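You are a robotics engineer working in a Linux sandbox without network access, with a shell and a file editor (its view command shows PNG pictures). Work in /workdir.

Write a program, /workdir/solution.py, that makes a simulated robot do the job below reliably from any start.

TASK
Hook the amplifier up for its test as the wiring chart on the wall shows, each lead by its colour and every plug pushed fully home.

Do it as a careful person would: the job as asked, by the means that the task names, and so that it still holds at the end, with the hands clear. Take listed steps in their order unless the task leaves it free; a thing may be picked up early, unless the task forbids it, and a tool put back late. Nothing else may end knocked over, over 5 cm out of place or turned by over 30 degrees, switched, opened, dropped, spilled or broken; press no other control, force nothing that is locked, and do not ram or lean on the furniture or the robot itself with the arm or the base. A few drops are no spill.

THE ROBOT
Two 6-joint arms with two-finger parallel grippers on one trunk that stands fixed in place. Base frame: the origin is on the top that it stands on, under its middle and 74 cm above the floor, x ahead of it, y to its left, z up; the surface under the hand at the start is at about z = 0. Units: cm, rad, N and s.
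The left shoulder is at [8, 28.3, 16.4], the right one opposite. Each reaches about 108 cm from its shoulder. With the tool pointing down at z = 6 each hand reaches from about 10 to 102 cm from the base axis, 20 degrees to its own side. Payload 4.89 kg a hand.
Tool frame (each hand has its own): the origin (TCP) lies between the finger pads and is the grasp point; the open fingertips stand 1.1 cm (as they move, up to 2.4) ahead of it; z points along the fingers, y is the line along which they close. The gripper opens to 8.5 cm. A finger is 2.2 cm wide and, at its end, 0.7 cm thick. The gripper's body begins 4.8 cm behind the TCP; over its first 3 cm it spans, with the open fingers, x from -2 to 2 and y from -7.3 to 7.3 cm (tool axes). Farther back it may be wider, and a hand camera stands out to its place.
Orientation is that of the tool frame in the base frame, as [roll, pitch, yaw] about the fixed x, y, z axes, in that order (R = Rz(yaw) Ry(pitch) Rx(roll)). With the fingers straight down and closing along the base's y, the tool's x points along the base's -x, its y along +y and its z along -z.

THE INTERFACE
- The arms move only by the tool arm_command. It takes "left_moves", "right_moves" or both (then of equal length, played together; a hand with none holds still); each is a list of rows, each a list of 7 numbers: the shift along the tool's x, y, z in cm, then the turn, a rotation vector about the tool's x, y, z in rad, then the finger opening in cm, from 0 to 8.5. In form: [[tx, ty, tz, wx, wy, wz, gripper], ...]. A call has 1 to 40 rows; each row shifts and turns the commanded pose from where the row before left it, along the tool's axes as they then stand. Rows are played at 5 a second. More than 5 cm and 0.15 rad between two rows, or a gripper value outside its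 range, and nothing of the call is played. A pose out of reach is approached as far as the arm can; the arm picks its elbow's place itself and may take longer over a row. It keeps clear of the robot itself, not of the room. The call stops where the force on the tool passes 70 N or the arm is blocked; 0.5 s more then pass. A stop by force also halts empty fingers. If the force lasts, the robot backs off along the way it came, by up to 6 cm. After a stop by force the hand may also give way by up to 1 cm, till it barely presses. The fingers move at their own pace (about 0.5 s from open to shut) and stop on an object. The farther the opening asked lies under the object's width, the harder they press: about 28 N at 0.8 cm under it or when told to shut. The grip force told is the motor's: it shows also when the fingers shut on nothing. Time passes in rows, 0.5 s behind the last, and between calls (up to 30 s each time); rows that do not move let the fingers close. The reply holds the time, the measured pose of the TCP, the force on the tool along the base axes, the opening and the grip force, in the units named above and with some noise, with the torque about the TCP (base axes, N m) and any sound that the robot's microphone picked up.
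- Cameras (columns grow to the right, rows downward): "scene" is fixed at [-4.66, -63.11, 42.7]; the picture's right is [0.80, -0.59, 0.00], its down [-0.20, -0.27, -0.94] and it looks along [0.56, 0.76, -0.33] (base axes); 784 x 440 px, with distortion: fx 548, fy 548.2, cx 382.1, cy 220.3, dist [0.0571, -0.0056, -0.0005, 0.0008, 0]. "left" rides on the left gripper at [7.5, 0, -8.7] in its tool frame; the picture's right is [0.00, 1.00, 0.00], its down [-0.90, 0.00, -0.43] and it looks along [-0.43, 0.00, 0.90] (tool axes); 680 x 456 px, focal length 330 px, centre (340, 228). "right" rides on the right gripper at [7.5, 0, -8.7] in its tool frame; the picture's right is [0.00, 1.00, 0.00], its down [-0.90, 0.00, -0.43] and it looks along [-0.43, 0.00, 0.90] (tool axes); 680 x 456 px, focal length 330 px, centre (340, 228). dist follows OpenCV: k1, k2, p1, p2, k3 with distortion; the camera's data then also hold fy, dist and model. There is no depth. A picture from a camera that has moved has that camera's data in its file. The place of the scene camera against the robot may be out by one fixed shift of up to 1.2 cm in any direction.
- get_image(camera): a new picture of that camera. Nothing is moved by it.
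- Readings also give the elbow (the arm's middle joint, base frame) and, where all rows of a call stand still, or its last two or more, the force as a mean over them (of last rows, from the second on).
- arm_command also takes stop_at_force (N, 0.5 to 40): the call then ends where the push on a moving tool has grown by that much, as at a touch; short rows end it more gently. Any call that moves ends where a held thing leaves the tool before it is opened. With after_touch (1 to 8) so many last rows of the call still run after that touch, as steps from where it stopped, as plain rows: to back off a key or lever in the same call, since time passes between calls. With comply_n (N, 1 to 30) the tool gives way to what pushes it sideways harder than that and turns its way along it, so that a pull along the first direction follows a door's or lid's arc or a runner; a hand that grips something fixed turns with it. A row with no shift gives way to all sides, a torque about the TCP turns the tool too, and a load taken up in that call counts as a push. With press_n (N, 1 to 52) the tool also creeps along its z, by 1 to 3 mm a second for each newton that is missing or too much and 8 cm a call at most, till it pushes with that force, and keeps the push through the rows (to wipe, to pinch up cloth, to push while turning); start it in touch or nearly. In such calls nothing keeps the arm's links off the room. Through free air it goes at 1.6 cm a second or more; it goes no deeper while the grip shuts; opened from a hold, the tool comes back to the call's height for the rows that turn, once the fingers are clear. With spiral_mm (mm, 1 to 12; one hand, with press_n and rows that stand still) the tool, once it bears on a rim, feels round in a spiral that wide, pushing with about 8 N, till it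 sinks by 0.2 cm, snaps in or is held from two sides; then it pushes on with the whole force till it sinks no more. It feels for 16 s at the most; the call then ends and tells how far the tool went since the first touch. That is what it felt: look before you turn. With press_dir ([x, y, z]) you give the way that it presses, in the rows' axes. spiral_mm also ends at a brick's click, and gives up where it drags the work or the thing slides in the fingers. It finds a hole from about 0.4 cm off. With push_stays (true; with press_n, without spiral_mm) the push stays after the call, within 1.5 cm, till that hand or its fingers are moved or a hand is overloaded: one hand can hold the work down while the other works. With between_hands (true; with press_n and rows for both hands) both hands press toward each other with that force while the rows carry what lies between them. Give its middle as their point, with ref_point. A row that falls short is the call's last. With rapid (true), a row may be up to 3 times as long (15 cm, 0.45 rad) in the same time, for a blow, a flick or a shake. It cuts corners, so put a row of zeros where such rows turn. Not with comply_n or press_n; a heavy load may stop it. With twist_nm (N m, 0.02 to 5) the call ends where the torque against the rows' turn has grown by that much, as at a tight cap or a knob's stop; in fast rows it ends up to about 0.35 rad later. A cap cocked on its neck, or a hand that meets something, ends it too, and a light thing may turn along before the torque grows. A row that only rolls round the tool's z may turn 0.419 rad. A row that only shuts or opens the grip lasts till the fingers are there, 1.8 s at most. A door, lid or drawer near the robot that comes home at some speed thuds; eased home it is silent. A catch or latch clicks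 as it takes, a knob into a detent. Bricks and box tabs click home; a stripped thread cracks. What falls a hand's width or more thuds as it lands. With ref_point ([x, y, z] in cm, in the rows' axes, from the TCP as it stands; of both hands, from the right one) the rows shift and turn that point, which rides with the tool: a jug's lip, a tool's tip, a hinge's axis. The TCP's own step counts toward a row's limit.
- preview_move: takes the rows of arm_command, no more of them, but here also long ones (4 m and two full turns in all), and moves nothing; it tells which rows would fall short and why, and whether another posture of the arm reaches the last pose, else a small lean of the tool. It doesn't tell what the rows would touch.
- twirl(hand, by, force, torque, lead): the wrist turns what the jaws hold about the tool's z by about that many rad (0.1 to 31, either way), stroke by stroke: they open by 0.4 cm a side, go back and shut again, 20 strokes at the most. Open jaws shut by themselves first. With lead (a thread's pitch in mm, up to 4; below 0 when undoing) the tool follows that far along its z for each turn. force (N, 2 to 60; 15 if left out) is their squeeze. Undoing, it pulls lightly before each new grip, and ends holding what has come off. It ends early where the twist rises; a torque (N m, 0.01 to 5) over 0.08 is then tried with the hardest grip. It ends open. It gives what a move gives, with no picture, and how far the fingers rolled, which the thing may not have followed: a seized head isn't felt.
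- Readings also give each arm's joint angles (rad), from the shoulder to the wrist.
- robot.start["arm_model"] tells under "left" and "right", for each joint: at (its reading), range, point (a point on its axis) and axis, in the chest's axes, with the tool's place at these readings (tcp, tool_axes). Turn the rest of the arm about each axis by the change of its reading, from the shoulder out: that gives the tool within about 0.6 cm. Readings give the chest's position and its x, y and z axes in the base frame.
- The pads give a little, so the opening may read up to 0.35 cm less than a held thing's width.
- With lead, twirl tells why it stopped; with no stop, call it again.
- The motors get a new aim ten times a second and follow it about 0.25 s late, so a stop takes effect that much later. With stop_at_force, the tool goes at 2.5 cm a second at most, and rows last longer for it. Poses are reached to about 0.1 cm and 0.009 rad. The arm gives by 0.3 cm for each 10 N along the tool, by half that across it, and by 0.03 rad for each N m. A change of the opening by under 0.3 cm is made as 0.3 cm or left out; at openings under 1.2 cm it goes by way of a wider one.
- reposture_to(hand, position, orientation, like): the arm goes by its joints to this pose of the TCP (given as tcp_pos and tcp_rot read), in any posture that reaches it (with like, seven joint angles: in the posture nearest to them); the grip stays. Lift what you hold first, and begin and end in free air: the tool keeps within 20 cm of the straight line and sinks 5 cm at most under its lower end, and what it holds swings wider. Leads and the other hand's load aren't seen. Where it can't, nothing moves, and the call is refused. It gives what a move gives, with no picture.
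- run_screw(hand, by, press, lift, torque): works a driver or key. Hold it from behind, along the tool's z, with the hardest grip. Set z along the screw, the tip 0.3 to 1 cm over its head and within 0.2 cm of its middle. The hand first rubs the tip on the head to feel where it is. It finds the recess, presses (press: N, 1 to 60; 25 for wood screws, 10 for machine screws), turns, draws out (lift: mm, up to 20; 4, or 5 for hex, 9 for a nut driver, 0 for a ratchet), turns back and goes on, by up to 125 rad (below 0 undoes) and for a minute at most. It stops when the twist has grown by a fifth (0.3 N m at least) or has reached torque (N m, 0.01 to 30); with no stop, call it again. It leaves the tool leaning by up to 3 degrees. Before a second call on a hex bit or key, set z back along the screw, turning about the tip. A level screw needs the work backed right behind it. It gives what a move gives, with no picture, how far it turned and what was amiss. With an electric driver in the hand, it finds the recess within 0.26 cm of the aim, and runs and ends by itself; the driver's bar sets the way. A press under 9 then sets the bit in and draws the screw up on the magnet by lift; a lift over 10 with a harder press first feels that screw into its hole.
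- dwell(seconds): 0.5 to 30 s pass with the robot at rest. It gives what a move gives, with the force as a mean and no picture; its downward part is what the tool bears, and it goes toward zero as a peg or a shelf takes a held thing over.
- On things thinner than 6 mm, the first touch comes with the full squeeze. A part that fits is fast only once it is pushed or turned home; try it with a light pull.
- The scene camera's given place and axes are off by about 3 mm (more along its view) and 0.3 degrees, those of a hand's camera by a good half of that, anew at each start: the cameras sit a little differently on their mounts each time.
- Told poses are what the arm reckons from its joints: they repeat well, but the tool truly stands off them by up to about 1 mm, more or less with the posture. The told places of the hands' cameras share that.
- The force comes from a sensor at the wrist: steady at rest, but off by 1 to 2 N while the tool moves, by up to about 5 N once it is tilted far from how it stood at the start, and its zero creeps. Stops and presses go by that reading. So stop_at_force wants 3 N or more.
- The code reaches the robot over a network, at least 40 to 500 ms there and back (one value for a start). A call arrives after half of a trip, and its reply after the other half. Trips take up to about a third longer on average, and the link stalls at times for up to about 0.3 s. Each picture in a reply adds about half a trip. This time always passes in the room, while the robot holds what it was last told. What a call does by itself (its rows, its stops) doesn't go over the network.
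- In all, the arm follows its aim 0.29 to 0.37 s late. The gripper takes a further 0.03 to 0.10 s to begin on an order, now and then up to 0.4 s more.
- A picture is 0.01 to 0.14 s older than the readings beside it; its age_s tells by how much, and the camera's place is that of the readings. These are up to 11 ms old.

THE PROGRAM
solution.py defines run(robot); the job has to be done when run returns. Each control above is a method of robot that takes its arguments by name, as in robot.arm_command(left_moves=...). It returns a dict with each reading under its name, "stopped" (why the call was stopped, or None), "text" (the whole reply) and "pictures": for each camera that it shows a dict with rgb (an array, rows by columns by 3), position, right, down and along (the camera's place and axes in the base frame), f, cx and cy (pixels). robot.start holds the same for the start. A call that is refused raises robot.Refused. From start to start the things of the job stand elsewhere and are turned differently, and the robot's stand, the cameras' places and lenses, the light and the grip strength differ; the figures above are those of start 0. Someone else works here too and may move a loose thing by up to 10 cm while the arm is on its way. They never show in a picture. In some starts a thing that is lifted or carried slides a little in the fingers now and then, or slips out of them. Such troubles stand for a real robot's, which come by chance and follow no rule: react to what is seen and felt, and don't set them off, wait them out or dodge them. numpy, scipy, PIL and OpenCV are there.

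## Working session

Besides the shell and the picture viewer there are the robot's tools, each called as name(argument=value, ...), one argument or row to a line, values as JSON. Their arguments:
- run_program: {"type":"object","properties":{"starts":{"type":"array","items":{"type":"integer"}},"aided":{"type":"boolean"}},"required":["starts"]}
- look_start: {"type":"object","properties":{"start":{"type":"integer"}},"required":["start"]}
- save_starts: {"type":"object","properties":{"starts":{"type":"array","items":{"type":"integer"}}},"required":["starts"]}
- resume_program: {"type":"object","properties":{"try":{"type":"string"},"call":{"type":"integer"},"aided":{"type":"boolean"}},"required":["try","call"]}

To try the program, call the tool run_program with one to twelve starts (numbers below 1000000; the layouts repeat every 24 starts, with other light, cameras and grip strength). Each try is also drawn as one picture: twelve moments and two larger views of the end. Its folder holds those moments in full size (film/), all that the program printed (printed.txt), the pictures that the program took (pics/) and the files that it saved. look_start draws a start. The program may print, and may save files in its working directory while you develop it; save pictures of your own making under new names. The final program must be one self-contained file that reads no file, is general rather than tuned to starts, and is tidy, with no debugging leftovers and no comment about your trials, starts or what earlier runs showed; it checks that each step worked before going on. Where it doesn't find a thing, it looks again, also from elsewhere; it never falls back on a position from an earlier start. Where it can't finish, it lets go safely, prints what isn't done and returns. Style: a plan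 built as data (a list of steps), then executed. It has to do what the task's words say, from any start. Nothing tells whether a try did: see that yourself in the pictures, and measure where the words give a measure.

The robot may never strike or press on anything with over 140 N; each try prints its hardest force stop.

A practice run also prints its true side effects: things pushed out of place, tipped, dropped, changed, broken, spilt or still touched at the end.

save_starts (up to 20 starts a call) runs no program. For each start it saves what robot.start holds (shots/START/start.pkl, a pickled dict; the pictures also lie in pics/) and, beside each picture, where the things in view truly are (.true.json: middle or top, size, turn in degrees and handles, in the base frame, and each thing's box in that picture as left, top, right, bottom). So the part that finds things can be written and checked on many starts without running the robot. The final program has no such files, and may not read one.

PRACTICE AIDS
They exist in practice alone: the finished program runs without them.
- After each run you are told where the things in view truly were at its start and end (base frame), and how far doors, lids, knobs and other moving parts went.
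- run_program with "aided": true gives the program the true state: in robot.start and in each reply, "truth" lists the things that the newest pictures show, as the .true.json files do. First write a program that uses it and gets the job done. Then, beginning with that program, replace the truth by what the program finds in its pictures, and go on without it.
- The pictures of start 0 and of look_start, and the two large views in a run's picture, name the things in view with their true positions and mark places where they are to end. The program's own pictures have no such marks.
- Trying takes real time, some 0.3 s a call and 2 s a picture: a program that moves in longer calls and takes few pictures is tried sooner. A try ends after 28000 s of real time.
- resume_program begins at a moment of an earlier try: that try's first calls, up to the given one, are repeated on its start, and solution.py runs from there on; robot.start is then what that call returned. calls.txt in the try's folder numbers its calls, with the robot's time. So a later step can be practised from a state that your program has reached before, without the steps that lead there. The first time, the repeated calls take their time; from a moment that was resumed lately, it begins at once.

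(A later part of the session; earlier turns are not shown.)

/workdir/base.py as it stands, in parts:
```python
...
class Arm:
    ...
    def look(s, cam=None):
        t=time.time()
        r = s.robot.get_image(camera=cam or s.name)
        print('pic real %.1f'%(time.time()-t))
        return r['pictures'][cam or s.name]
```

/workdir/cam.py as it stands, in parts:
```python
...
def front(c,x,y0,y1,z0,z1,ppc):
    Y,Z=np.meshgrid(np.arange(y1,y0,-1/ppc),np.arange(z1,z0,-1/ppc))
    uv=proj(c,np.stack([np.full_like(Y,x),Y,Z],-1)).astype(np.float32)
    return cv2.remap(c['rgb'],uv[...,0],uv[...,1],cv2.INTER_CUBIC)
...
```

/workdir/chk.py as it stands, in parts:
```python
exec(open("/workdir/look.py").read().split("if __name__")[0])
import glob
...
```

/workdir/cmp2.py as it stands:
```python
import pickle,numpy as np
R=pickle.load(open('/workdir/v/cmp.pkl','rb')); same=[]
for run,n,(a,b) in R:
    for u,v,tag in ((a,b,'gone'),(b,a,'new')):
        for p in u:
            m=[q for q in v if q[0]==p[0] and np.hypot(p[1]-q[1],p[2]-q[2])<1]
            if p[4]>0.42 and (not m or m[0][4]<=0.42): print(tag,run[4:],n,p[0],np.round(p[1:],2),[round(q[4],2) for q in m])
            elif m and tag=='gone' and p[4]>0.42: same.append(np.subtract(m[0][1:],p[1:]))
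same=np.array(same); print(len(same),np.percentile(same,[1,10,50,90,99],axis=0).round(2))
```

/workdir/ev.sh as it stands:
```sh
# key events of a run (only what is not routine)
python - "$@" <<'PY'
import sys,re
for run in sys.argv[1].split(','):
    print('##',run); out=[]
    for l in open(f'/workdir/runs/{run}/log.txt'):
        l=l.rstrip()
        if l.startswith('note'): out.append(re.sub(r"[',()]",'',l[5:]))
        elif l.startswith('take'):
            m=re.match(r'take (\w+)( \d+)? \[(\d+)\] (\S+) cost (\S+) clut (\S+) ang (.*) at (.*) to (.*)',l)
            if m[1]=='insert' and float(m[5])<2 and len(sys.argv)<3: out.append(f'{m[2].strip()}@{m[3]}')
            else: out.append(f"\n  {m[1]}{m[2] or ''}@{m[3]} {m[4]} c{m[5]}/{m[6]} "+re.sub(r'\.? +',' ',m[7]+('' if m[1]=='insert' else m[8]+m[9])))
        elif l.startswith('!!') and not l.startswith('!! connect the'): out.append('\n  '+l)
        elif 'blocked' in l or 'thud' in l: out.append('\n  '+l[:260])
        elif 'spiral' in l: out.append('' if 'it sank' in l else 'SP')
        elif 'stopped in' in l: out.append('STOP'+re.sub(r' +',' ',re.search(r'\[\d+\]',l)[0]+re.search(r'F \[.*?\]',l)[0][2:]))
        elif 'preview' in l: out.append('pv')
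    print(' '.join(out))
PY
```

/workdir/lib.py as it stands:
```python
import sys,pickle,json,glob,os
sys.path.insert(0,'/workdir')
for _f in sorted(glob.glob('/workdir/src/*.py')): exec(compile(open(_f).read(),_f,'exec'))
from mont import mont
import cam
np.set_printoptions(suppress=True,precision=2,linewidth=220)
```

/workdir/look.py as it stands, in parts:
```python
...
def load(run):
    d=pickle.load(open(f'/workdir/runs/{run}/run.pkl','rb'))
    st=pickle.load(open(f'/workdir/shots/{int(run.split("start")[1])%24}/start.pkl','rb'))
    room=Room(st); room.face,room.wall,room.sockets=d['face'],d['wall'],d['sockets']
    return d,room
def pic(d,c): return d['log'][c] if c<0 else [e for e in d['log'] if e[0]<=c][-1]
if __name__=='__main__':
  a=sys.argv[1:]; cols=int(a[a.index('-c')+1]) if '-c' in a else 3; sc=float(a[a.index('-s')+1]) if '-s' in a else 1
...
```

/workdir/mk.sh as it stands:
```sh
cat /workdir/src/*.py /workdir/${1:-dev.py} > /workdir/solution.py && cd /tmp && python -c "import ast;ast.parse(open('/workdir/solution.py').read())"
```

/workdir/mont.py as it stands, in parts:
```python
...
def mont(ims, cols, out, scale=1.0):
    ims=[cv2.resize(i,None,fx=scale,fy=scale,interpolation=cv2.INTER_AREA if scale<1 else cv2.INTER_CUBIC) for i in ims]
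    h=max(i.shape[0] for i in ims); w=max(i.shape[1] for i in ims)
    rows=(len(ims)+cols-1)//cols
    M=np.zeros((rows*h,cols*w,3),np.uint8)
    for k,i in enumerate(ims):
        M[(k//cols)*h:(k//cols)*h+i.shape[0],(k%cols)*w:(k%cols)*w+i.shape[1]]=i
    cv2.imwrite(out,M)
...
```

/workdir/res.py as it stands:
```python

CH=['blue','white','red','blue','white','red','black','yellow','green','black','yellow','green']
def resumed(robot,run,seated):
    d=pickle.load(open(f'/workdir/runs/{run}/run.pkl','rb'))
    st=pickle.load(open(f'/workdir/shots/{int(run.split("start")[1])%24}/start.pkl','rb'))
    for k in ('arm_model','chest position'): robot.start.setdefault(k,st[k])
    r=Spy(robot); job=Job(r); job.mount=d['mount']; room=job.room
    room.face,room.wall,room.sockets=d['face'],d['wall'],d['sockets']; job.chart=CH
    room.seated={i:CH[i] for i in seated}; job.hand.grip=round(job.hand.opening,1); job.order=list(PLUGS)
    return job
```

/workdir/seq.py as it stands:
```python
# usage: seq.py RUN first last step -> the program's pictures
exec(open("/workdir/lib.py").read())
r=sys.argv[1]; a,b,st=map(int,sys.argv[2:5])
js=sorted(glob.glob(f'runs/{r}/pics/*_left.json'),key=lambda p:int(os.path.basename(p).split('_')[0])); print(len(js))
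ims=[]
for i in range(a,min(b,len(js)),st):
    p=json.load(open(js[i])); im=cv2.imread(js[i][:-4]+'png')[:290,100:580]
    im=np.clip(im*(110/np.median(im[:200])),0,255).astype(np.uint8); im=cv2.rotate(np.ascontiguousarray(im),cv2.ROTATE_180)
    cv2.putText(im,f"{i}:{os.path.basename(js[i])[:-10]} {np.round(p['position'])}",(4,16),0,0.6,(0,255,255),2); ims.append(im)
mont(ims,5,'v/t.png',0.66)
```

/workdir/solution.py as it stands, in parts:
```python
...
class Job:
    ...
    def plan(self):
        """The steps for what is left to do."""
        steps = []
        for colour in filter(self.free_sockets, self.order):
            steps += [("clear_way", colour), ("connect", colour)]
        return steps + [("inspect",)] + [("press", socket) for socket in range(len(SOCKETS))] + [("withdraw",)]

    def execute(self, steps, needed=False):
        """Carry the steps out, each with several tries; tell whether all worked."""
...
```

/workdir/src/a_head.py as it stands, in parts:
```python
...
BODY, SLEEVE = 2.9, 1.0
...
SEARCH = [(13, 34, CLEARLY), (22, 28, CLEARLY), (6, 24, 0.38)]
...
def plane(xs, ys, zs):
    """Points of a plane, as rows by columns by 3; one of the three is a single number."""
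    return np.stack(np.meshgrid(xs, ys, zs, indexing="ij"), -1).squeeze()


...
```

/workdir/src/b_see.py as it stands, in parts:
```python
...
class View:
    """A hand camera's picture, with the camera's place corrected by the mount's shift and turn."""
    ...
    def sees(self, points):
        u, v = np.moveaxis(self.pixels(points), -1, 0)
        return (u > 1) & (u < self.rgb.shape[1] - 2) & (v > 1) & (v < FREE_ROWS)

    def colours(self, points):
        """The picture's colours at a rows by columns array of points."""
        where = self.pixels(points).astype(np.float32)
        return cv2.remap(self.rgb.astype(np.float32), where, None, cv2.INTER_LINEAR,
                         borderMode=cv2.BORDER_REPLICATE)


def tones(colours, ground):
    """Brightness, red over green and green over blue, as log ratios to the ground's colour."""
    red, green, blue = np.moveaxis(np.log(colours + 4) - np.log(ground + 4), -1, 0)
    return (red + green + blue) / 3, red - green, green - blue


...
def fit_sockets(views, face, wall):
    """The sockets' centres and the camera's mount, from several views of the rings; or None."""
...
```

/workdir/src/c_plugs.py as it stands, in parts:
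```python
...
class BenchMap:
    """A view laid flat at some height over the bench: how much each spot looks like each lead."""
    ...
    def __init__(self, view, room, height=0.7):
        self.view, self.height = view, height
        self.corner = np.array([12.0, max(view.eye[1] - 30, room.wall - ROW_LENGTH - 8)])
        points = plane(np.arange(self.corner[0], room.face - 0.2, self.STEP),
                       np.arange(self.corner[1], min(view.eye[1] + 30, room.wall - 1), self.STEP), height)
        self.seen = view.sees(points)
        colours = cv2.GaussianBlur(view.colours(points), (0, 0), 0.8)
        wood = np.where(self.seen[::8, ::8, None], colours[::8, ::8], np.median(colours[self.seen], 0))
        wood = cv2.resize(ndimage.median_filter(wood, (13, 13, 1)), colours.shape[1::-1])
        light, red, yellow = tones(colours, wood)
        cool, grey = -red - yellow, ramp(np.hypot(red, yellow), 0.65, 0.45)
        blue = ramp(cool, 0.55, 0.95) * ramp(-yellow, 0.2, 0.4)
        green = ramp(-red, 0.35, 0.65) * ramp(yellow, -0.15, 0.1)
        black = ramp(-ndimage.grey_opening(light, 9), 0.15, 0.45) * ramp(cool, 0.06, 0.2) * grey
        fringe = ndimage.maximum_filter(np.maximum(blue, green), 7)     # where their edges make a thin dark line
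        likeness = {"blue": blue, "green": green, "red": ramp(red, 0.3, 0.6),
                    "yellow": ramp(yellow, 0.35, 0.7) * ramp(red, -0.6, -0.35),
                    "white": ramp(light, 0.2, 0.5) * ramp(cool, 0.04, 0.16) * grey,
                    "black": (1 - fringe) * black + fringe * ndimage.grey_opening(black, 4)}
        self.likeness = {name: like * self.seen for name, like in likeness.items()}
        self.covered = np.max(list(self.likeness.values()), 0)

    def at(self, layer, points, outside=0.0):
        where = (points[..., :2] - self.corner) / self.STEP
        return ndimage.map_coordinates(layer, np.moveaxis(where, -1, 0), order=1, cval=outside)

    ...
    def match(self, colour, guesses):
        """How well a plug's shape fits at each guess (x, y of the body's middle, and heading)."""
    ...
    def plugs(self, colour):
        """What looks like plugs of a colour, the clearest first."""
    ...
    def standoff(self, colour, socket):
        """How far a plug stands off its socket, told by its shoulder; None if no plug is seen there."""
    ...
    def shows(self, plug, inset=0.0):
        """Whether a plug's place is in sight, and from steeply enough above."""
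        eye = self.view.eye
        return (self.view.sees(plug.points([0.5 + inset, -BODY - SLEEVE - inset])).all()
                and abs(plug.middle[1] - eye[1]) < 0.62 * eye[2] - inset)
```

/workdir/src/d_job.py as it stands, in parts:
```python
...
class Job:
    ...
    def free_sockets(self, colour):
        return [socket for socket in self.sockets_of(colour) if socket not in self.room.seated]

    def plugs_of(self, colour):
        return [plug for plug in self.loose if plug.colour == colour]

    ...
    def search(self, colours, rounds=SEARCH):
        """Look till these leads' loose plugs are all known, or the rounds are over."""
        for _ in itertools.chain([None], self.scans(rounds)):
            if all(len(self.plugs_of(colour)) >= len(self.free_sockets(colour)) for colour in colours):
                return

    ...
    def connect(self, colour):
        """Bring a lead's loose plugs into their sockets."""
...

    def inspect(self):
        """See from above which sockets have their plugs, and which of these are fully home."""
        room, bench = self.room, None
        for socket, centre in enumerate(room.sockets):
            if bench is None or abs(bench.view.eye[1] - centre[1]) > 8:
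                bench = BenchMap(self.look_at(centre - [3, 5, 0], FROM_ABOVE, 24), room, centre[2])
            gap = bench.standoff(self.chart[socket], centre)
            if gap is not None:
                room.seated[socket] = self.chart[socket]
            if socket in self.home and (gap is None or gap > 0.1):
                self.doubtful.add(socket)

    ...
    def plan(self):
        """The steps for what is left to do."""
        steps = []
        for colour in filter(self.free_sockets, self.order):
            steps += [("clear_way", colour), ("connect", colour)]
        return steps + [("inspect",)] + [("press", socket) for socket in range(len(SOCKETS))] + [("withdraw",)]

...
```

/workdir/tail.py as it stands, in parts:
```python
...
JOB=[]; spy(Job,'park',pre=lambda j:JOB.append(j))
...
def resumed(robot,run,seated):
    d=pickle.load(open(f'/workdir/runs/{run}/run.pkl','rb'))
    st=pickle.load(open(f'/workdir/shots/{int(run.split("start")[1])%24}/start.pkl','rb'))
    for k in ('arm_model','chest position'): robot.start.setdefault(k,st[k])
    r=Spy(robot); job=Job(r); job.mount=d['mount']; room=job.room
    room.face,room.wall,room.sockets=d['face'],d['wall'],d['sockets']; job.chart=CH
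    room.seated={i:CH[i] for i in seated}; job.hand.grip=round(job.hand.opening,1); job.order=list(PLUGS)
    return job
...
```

View /workdir/v/t.png

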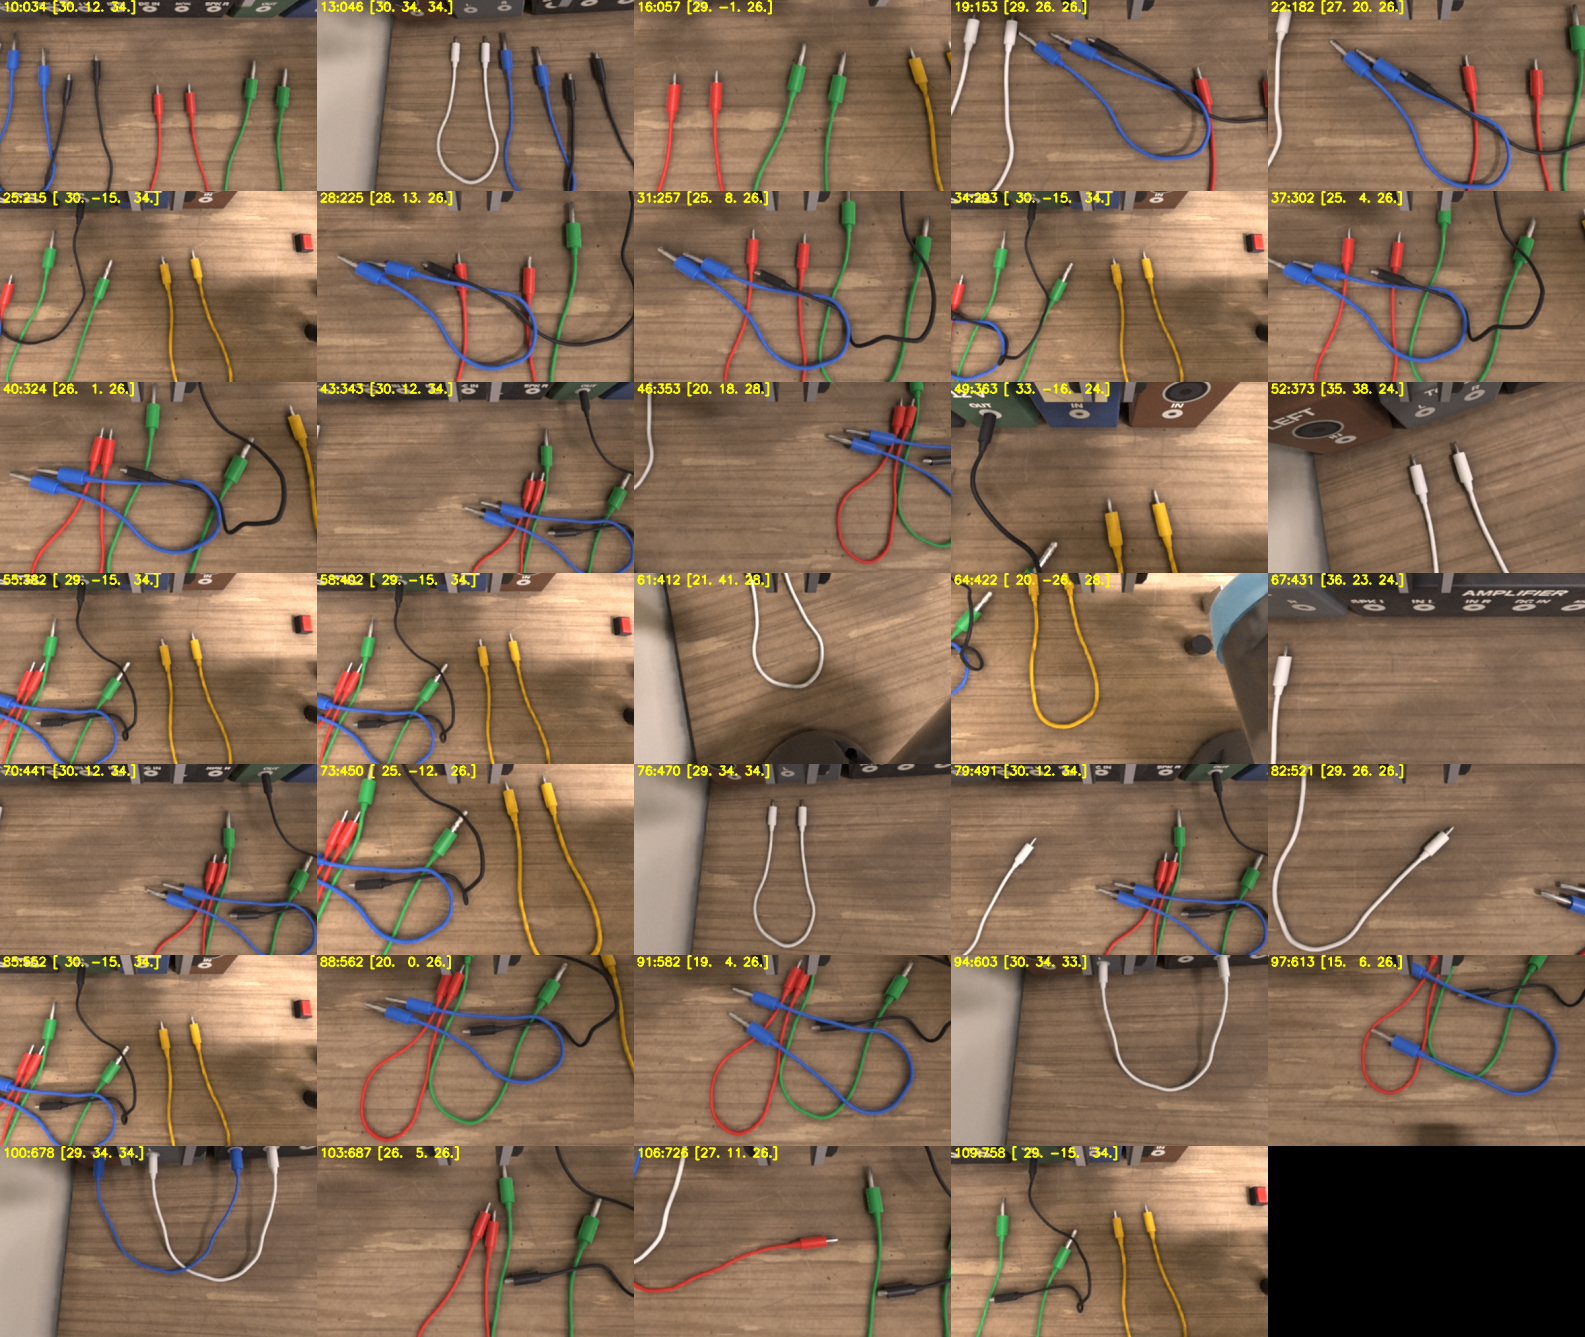

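```bash
cd /workdir; python seq.py 036_start284 110 235 3
```

```text
235
```

View /workdir/v/t.png

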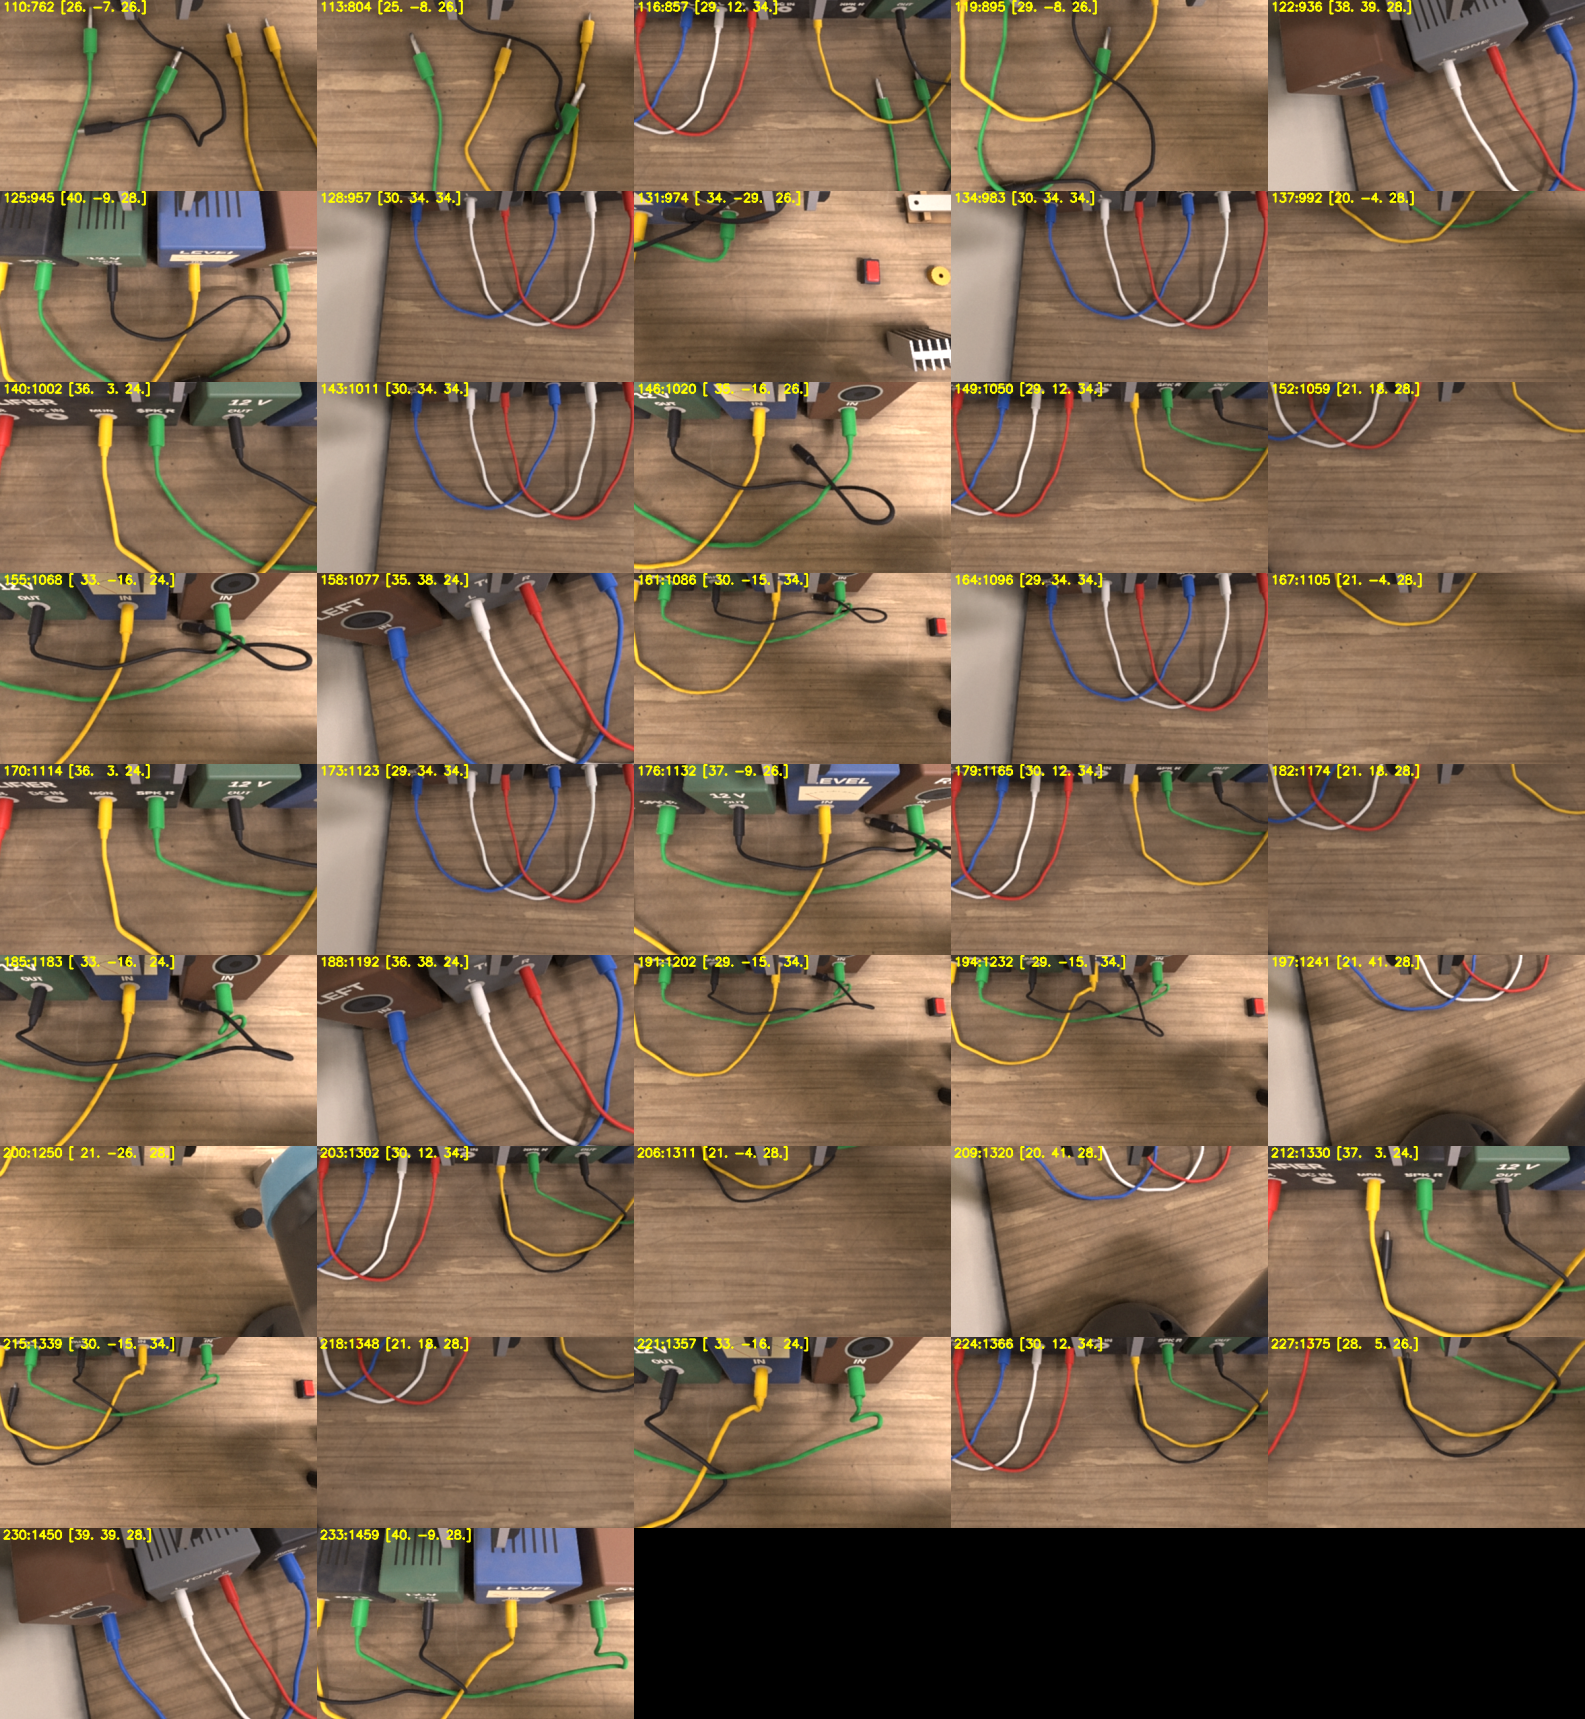

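```bash
cd /workdir; cat > blk.py <<'E'
exec(open("/workdir/look.py").read().split("if __name__")[0])
d,room=load('021_start20')
js=sorted(glob.glob('runs/036_start284/pics/*_left.json'),key=lambda p:int(os.path.basename(p).split('_')[0])); ims=[]
for i in map(int,sys.argv[1:]):
    p=json.load(open(js[i])); p['rgb']=cv2.imread(js[i][:-4]+'png')[:,:,::-1]; v=View(p,np.zeros(6)); b=BenchMap(v,room)
    print(i,[(q.front[:2].round(1).tolist(),round(np.degrees(q.heading)),round(q.score,2),bool(b.shows(q))) for q in b.plugs('black')])
    pts=plane(np.arange(room.face,14,-0.1),np.arange(v.eye[1]+17,v.eye[1]-17,-0.1),0.7)
    im=v.colours(pts)[:,:,::-1]; im=np.clip(im*110/np.median(im),0,255).astype(np.uint8)
    k=np.repeat((255*b.at(b.likeness['black'],pts)).astype(np.uint8)[...,None],3,2)
    im=np.ascontiguousarray(np.vstack([im,k])); cv2.putText(im,str(i),(4,16),0,0.6,(0,255,255),2); ims.append(im)
mont(ims,4,'v/t.png',1)
E
python blk.py 43 73 88 103 110 146 212 215
```

```text
43 [([30.7, 1.6], -35, np.float64(0.31), True), ([26.0, 9.2], 78, np.float64(0.26), True), ([28.6, -15.9], 26, np.float64(0.17), False), ([23.2, -18.2], -64, np.float64(0.15), False), ([22.7, 1.2], 92, np.float64(0.12), True)]
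73 [([22.6, 1.3], 94, np.float64(0.42), True), ([30.3, -10.7], -40, np.float64(0.24), True)]
88 [([22.7, 1.1], 94, np.float64(0.34), True), ([25.8, -17.2], -53, np.float64(0.2), False)]
103 [([22.4, 0.8], 98, np.float64(0.72), True), ([23.7, -18.1], -63, np.float64(0.18), False), ([24.0, -8.1], -78, np.float64(0.18), True), ([29.0, -16.7], -114, np.float64(0.17), False), ([27.3, -17.8], 3, np.float64(0.16), False), ([32.0, -8.9], 72, np.float64(0.1), True)]
110 [([22.4, 1.1], 98, np.float64(0.68), True), ([31.7, -9.6], -20, np.float64(0.19), True), ([28.9, -13.6], 10, np.float64(0.12), True)]
146 [([42.3, -1.8], 10, np.float64(0.47), True), ([39.3, -16.6], 44, np.float64(0.19), True), ([34.3, -9.8], 96, np.float64(0.12), True)]
212 [([37.2, 7.5], -1, np.float64(0.64), True), ([42.4, -5.0], 2, np.float64(0.5), True)]
215 [([37.1, 7.6], 0, np.float64(0.72), False), ([31.4, 7.3], 35, np.float64(0.15), False)]
```

View /workdir/v/t.png

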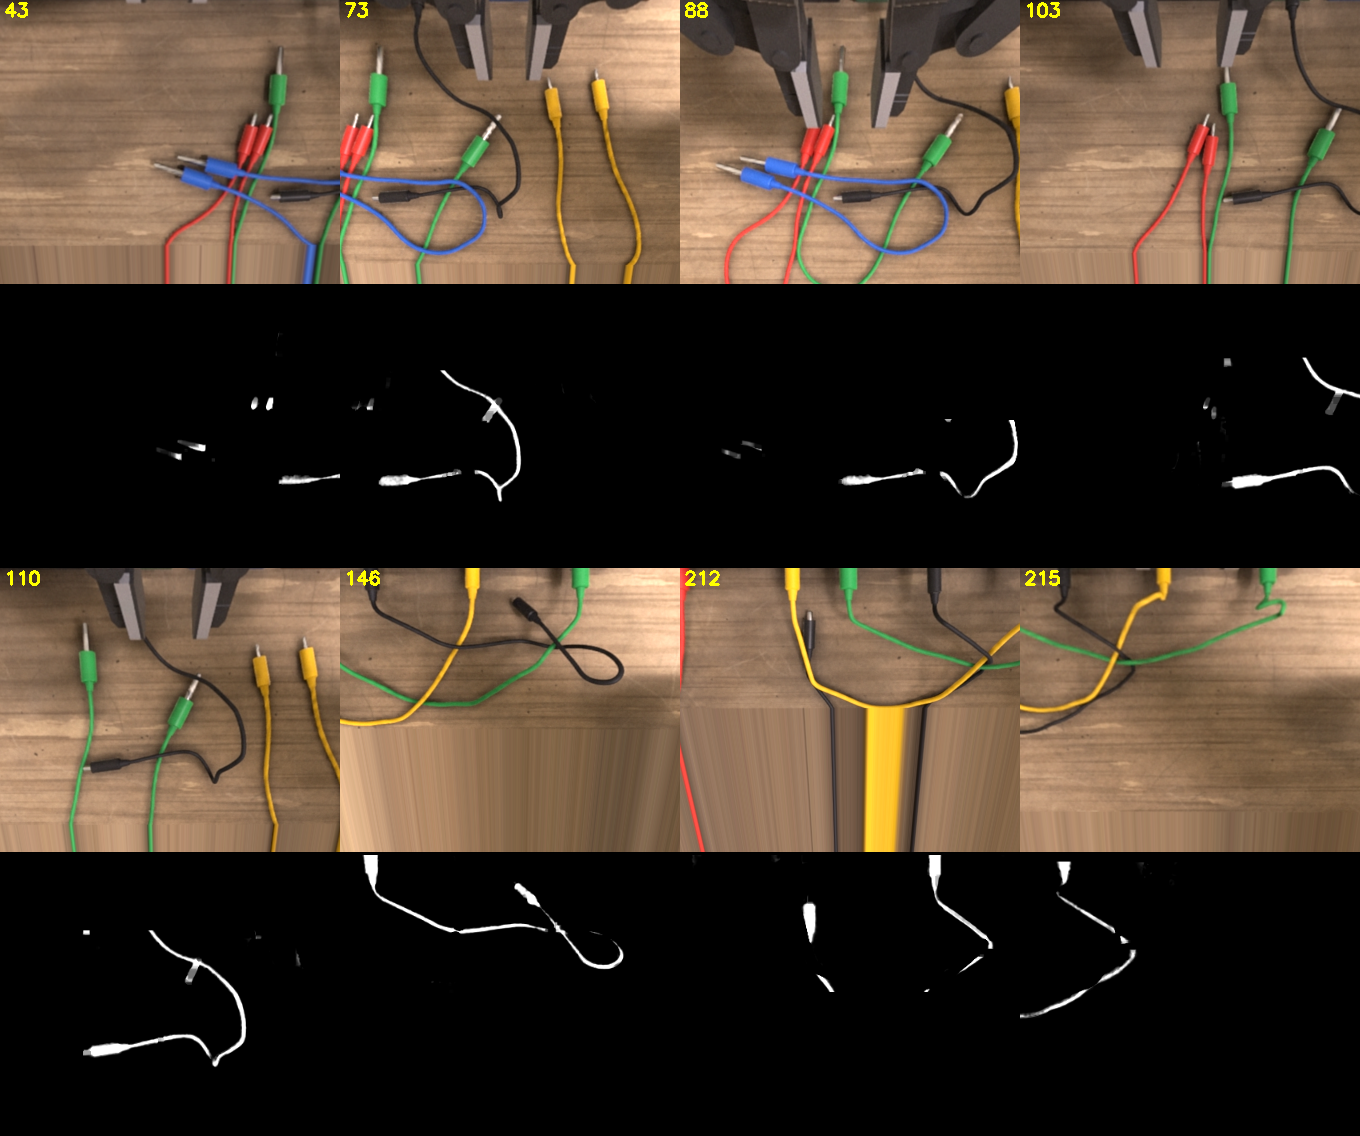

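```bash
cd /workdir; python - <<'E'
p='src/c_plugs.py'; s=open(p).read()
a="""        wood = np.where(self.seen[::8, ::8, None], colours[::8, ::8], np.median(colours[self.seen], 0))
        wood = cv2.resize(ndimage.median_filter(wood, (13, 13, 1)), colours.shape[1::-1])
        light, red, yellow = tones(colours, wood)
"""
b="""        shades = np.stack(tones(colours, np.median(colours[self.seen], 0)), -1)
        wood = ndimage.median_filter(shades[::8, ::8] * self.seen[::8, ::8, None], (13, 13, 1))
        light, red, yellow = np.moveaxis(shades - cv2.resize(wood, colours.shape[1::-1]), -1, 0)
"""
assert a in s; open(p,'w').write(s.replace(a,b))
E
python blk.py 43 73 88 103 110 146 212 215 | sed 's/np.float64//g' | cut -c1-170; cat cmp.py
```

```text
43 [([22.7, 1.0], 94, (0.75), True), ([24.0, -7.1], -75, (0.31), True), ([30.7, 1.6], -35, (0.31), True), ([25.8, 9.7], 82, (0.3), True), ([23.0, -9.8], -103, (0.1), True
73 [([22.5, 1.2], 95, (0.74), True), ([24.0, -7.2], -75, (0.28), True), ([30.3, -10.7], -40, (0.25), True)]
88 [([22.6, 1.1], 95, (0.74), True), ([24.0, -7.4], -76, (0.34), True), ([25.7, -17.1], -52, (0.16), False)]
103 [([22.4, 0.8], 98, (0.71), True), ([24.1, -7.9], -76, (0.17), True), ([27.3, -17.8], 2, (0.12), False), ([32.0, -9.9], -20, (0.1), True)]
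110 [([22.3, 1.0], 99, (0.69), True), ([31.7, -9.6], -20, (0.19), True)]
146 [([42.3, -1.8], 10, (0.48), True), ([39.1, -16.6], 45, (0.26), True)]
212 [([37.2, 7.5], -1, (0.62), True), ([42.4, -5.0], 2, (0.49), True)]
215 [([37.1, 7.6], -1, (0.74), False), ([41.5, -2.5], -6, (0.11), False)]
# compare detections of two source versions on the saved pictures
import sys,glob,pickle,numpy as np
from multiprocessing import Pool
def ver(d):
    g={}
    for f in sorted(glob.glob(d+'/*.py')): exec(compile(open(f).read(),f,'exec'),g)
    return g
A,B=ver(sys.argv[1]),ver('/workdir/src')
def one(run):
    d=pickle.load(open(f'/workdir/runs/{run}/run.pkl','rb')); st=pickle.load(open(f'/workdir/shots/{int(run.split("start")[1])%24}/start.pkl','rb'))
    out=[]
    for n,p,_ in d['log'][9::int(sys.argv[2])]:
        res=[]
        for g in (A,B):
            room=g['Room'](st); room.face,room.wall,room.sockets=d['face'],d['wall'],d['sockets']
            b=g['BenchMap'](g['View'](p,d['mount']),room)
            res.append([(c,*q.front[:2],q.heading,q.score,float(b.clutter(q.surroundings,q.points(-1.85),q.heading,2.5,2*g['PLUGS'][c][0]+2.5))) for c in g['PLUGS'] for q in b.plugs(c) if b.shows(q) and q.score>0.25])
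        out.append((run,n,res))
    return out
if __name__=='__main__':
    runs=[r.split('/')[-1] for pat in sys.argv[3:] for r in sorted(glob.glob('/workdir/runs/'+pat))]
    with Pool(2) as P: R=sum(P.map(one,runs),[])
    pickle.dump(R,open('/workdir/v/cmp.pkl','wb'))
```

```bash
cd /workdir; time OMP_NUM_THREADS=1 OPENBLAS_NUM_THREADS=1 python cmp.py old/src_036 2 '027*' '033*' '035*' && python cmp2.py | sed 's/np.float64//g'
```

```text
Still running in the background as job /tmp/bash_jobs.1000/0c34bccbd554 (pid 10409).
```

```bash
cd /workdir; python - <<'E'
p='src/d_job.py'; s=open(p).read()
def rep(a,b):
    global s
    assert s.count(a)==1,(s.count(a),a)
    s=s.replace(a,b)
rep('''    def inspect(self):''','''    def catch_up(self, colour):
        """Have another go at the leads before this one that had to be left, if their plugs are in plain sight."""
        for earlier in filter(self.free_sockets, self.order[:self.order.index(colour)]):
            self.loose = []
            self.search([earlier], SEARCH[:1])
            if len(self.plugs_of(earlier)) == len(self.free_sockets(earlier)):
                self.caught.discard(earlier)
                with suppress(Setback):
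                    self.connect(earlier)

    def inspect(self):''')
rep('''[("clear_way", colour), ("connect", colour)]''','''[("clear_way", colour), ("connect", colour), ("catch_up", colour)]''')
open(p,'w').write(s)
E
awk 'length>120' src/*.py
```

```text
(no output)
```

```bash
cd /workdir; cat /tmp/bash_jobs.1000/0c34bccbd554/stdout | cut -c1-120 | tail -70; cat /tmp/bash_jobs.1000/0c34bccbd554/stderr; grep -n "catch_up" src/d_job.py
```

```text
gone start101 230 yellow [21.71 -8.96 -0.69  0.45  0.99] [(0.39)]
gone start111 35 black [39.22 17.35  0.04  0.8   0.  ] []
new start111 47 red [35.33 13.46 -0.08  0.79  0.  ] []
new start111 765 yellow [29.39 -9.03 -0.84  0.43  3.47] [(0.4)]
new start117 231 white [42.49 23.79 -0.2   0.5   4.01] []
new start141 41 blue [3.937e+01 3.300e+01 2.000e-02 8.300e-01 0.000e+00] []
new start141 216 blue [42.87 24.76  0.29  0.43  2.32] [(0.41)]
new start141 234 white [39.61 23.28 -0.35  0.42  5.17] [(0.41)]
gone start141 529 blue [44.19 29.4  -2.3   0.58  0.26] []
new start141 529 blue [47.09 49.53  0.    0.74  0.28] []
new start141 529 blue [46.72 32.92  1.07  0.59  0.87] []
gone start156 133 red [ 3.073e+01  1.053e+01 -3.300e-01  7.400e-01  2.000e-02] []
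gone start156 296 red [29.22 18.97  2.82  0.47  3.13] []
new start156 296 red [33.33 17.2  -0.51  0.53  2.23] []
new start159 427 red [30.77 10.59  0.35  0.54  0.38] []
new start165 645 black [ 4.732e+01 -3.770e+00 -4.000e-02  4.300e-01  0.000e+00] [(0.41)]
gone start173 267 white [36.71 39.77  0.32  0.5   1.82] []
new start173 267 blue [37.25 40.24  0.44  0.42  1.39] [(0.41)]
new start173 267 white [38.21 40.16  0.3   0.5   1.97] []
new start180 361 yellow [ 33.53 -11.16  -0.59   0.45   2.3 ] [(0.4)]
new start182 430 black [ 4.725e+01 -4.500e+00 -4.000e-02  4.400e-01  0.000e+00] [(0.41)]
3402 [[-0.08 -0.17 -0.02 -0.02 -0.24]
 [-0.02 -0.04  0.   -0.01 -0.03]
 [ 0.    0.    0.    0.    0.  ]
 [ 0.02  0.04  0.01  0.02  0.01]
 [ 0.07  0.17  0.02  0.05  0.13]]

real	12m13.647s
user	22m1.587s
sys	0m2.915s
525:    def catch_up(self, colour):
554:            steps += [("clear_way", colour), ("connect", colour), ("catch_up", colour)]
```

```bash
cd /workdir; cat > chk.py <<'E'
import sys; sys.argv=['x','old/src_036']
exec(open('cmp.py').read().split("def one")[0])
import re
def maps(run,n,h=None):
    d=pickle.load(open(f'runs/{run}/run.pkl','rb')); st=pickle.load(open(f'shots/{int(run.split("start")[1])%24}/start.pkl','rb'))
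    p=[e for e in d['log'] if e[0]==n][0][1]
    for g in (A,B):
        room=g['Room'](st); room.face,room.wall,room.sockets=d['face'],d['wall'],d['sockets']
        yield g['BenchMap'](g['View'](p,d['mount']),room,h or 0.7)
for run,n,c in [('027_start111',35,'black'),('033_start156',133,'red'),('033_start141',529,'blue')]:
    for b in maps(run,n): print(run,n,[(q.front[:2].round(1).tolist(),round(float(q.score),2),bool(b.shows(q))) for q in b.plugs(c) if q.score>0.4])
CH=['blue','white','red','blue','white','red','black','yellow','green','black','yellow','green']; D=[]
for r in sorted(glob.glob('runs/03[35]*')):
    run=r[5:]; S=pickle.load(open(r+'/run.pkl','rb'))['sockets']; i=0; cur=None
    for l in open(r+'/log.txt'):
        m=re.match(r'\s+\[(\d+)\] pic',l)
        if m: n=int(m[1])
        if l.startswith('gap') and i<12:
            if cur!=n: M=list(maps(run,n,S[0,2])); cur=n
            a,b=[x.standoff(CH[i],S[i]) for x in M]
            if (a is None)!=(b is None) or a is not None and abs(a-b)>0.1: print(run,i,a,b)
            elif a is not None: D.append(b-a)
            i+=1
print(len(D),np.percentile(D,[1,10,50,90,99]).round(2))
E
python chk.py
```

```text
027_start111 35 [([38.8, 22.1], 0.8, True), ([39.2, 17.4], 0.8, True)]
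027_start111 35 [([38.8, 22.1], 0.8, True), ([39.2, 17.4], 0.79, False)]
033_start156 133 [([29.3, 5.6], 0.74, False), ([30.7, 10.5], 0.74, True)]
033_start156 133 [([30.6, 10.2], 0.77, False), ([29.3, 5.7], 0.75, False)]
033_start141 529 [([46.9, 50.1], 0.74, False), ([44.2, 29.4], 0.58, True)]
033_start141 529 [([47.1, 49.5], 0.74, True), ([46.7, 32.9], 0.59, True)]
033_start149 7 -0.20000000000000012 -0.0400000000000002
286 [-0.08 -0.04  0.    0.04  0.04]
```

```bash
cd /workdir; cat > chk.py <<'E'
exec(open("/workdir/look.py").read().split("if __name__")[0])
d,room=load('021_start20')
js=sorted(glob.glob('runs/036_start284/pics/*_left.json'),key=lambda p:int(os.path.basename(p).split('_')[0])); V=[]
for j in js[:10]:
    p=json.load(open(j)); p['rgb']=cv2.imread(j[:-4]+'png')[:,:,::-1]; V.append(View(p,np.zeros(6))); print(os.path.basename(j),p['position'])
S,m=fit_sockets(V[2:9] if len(V)>9 and os.path.basename(js[0]).startswith('000') else V[1:8],room.face,room.wall); print(S[[0,-1]],room.sockets[[0,-1]],m)
pickle.dump(dict(log=[],mount=m,sockets=S,face=S[:,0].mean(),wall=room.wall),open('runs/036_start284/run.pkl','wb'))
E
python chk.py; grep get_image runs/036_start284/calls.txt | sed -n '97,103p'; ls runs/036_start284/pics/*_left.png | sort -t/ -k4 -n | sed -n '98,104p'; ls runs/036_start284/pics | head -8
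```

```text
000_left.json [32.82, 39.1, 37.03]
003_left.json [32.83, 39.09, 37.03]
006_left.json [28.88, 33.15, 25.77]
010_left.json [31.82, 25.57, 23.91]
013_left.json [26.88, 27.52, 23.32]
017_left.json [25.15, 4.7, 18.9]
020_left.json [31.77, -1.16, 22.96]
024_left.json [26.54, -8.08, 20.15]
027_left.json [26.71, -20.06, 25.82]
031_left.json [33.93, 11.74, 34.84]
[[ 42.43  47.74   3.98]
 [ 42.46 -22.25   3.98]] [[ 42.3   47.79   3.93]
 [ 42.31 -22.17   3.93]] [-0.03 -0.07 -0.09  0.   -0.    0.  ]
555 1366.7 s get_image
587 1454.7 s get_image
590 1464.0 s get_image
618 1519.1 s get_image
621 1530.2 s get_image
624 1543.5 s get_image
627 1554.7 s get_image
runs/036_start284/pics/613_left.png
runs/036_start284/pics/646_left.png
runs/036_start284/pics/649_left.png
runs/036_start284/pics/678_left.png
runs/036_start284/pics/681_left.png
runs/036_start284/pics/684_left.png
runs/036_start284/pics/687_left.png
000_left.json
000_left.png
000_right.json
000_right.png
000_scene.json
000_scene.png
003_left.json
003_left.png
```

```bash
cd /workdir; cat > exp.py <<'E'
def run(robot):
    job=resumed(robot,'036_start284',[9,1,4,0,3]); JOB.append(job); job.home={9,1,4,0,3}
    job.order=('black','white','blue','red','yellow','green'); job.caught={'black'}
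    try:
        job.execute([('catch_up','blue')]); print(job.home,job.doubtful)
        job.execute(job.plan()); print(job.home,job.doubtful,job.depths)
    except Exception: print(traceback.format_exc()[-700:])
    pickle.dump(dict(log=job.robot.pics,mount=job.mount,sockets=job.room.sockets,face=job.room.face,wall=job.room.wall),open('run.pkl','wb'))
E
cat dev.py res.py exp.py > tail.py; sh mk.sh tail.py; python -c "import ast;ast.parse(open('solution.py').read())"
```

```text
(no output)
```

resume_program(
  try="036_start284",
  call=618,
)

```text
start 284: the program ran to its end; ended at 2315 s after 317 calls; force stops 0; side effects: none; picture: runs/037_start284/film.png
truly, at the start (base frame, cm): blue patch lead middle [23.2, 31.0, 0.5]; blue plug middle [36.3, 34.3, 0.7], turned 94.0 degrees; blue plug middle [33.9, 29.3, 0.7], turned 97.0 degrees; white patch lead middle [25.7, 40.3, 0.3]; white plug middle [36.9, 42.3, 0.6], turned 88.0 degrees; white plug middle [36.7, 37.5, 0.6], turned 88.0 degrees; red patch lead middle [17.8, 8.9, 0.3]; red plug middle [28.9, 11.8, 0.6], turned 93.0 degrees; red plug middle [29.1, 7.1, 0.6], turned 93.0 degrees; black patch lead middle [21.4, 22.7, 0.3]; black plug middle [30.8, 25.5, 0.6], turned 88.0 degrees; black plug middle [33.7, 21.3, 0.6], turned 94.0 degrees; yellow patch lead middle [21.4, -20.6, 0.3]; yellow plug middle [32.0, -16.3, 0.6], turned 100.0 degrees; yellow plug middle [32.8, -21.0, 0.6], turned 100.0 degrees; green patch lead middle [19.7, -1.7, 0.3]
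truly, at the end (base frame, cm): blue plug middle [42.0, 47.7, 4.0], turned 90.0 degrees; blue plug middle [42.0, 27.5, 4.0], turned 90.0 degrees; white patch lead middle [30.7, 31.1, 1.9]; white plug middle [41.2, 39.3, 4.0], turned 90.0 degrees; white plug middle [41.2, 22.7, 4.0], turned 90.0 degrees; red patch lead middle [30.6, 26.2, 2.1]; red plug middle [41.2, 34.3, 4.0], turned 90.0 degrees; red plug middle [41.1, 17.9, 3.9], turned 90.0 degrees; black patch lead middle [31.6, 5.6, 2.0]; black plug middle [41.0, 13.1, 4.0], turned 90.0 degrees; black plug middle [40.8, -3.8, 3.9], turned 88.0 degrees; yellow patch lead middle [31.2, -2.3, 2.0]; yellow plug middle [41.2, 8.3, 4.0], turned 91.0 degrees; yellow plug middle [41.2, -12.9, 4.0], turned 90.0 degrees; green patch lead middle [32.1, -9.3, 2.3]; green plug middle [42.0, 3.5, 4.0], turned 90.0 degrees
{0, 1, 3, 4, 6, 9} set()
{0, 1, 2, 3, 4, 5, 6, 7, 8, 9, 10, 11} set() {6: np.float64(-0.005840608009044956)}
```

```bash
cd /workdir; sh ev.sh 037_start284; grep "^gap" runs/037_start284/log.txt | cut -c5-16 | tr '\n' ';'; echo; grep -i "pop\|thud" runs/037_start284/log.txt | cut -c1-200; cat > zoom.py <<'E'
exec(open("/workdir/look.py").read().split("if __name__")[0])
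run,k=sys.argv[1],int(sys.argv[2]); d,room=load(run); s=room.sockets[k]; ims=[]
for n,p,_ in d['log']:
    v=View(p,d['mount'])
    if v.sees(s[None]).all() and abs(v.eye[1]-s[1])<13:
        im=v.colours(plane(s[0]+np.arange(1.5,-8,-0.035),s[1]+np.arange(3.5,-3.5,-0.035),s[2]))[:,:,::-1]
        im=np.ascontiguousarray(np.clip(im*140/np.median(v.rgb[:200]),0,255).astype(np.uint8))
        for x in (0,-BODY): cv2.line(im,(0,int((1.5-x)/0.035)),(50,int((1.5-x)/0.035)),(0,255,255),1)
        cv2.putText(im,f'{n} {v.eye.round()}',(2,264),0,0.45,(0,255,255),1); ims.append(im)
mont(ims[-14:],7,'v/t.png',1)
E
python zoom.py 037_start284 9
```

```text
## 037_start284
6@9 SP press 6 
  drag@73 red(29.8,3.7,-22;0.71) c2.2/1.82 [-7 0 0.][24.7 5.7][18.3 8.5] 2@84 
  drag@112 red(27.8,7.1,-85;0.73) c2.0/0.74 [-81 0 0.][27.2 12.6][26.2 18.5] 5@123  
  aside@156 green(29.6,-8.9,-20;0.86) c0.5/0.00 [-20 5 0.][27.7 -8.2][ 24.9 -12.6] 7@171  10@196  
  drag@223 green(33.6,1.2,11;0.83) c2.8/0.56 [-13 0 0.][24.3 0.4][16.2 6.2] 8@234 
  drag@264 green(28.2,-10.1,-56;0.86) c2.1/1.52 [-56 0 0.][23.5 -3.1][17.9 5.2] 11@275 inspect missing []
blue -0.0800;white -2.220;red -0.12000;blue -0.1200;white -0.040;red -0.12000;black -0.200;yellow -0.12;green -0.080;black 0.0799;yellow -2.22;green -0.080;
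```

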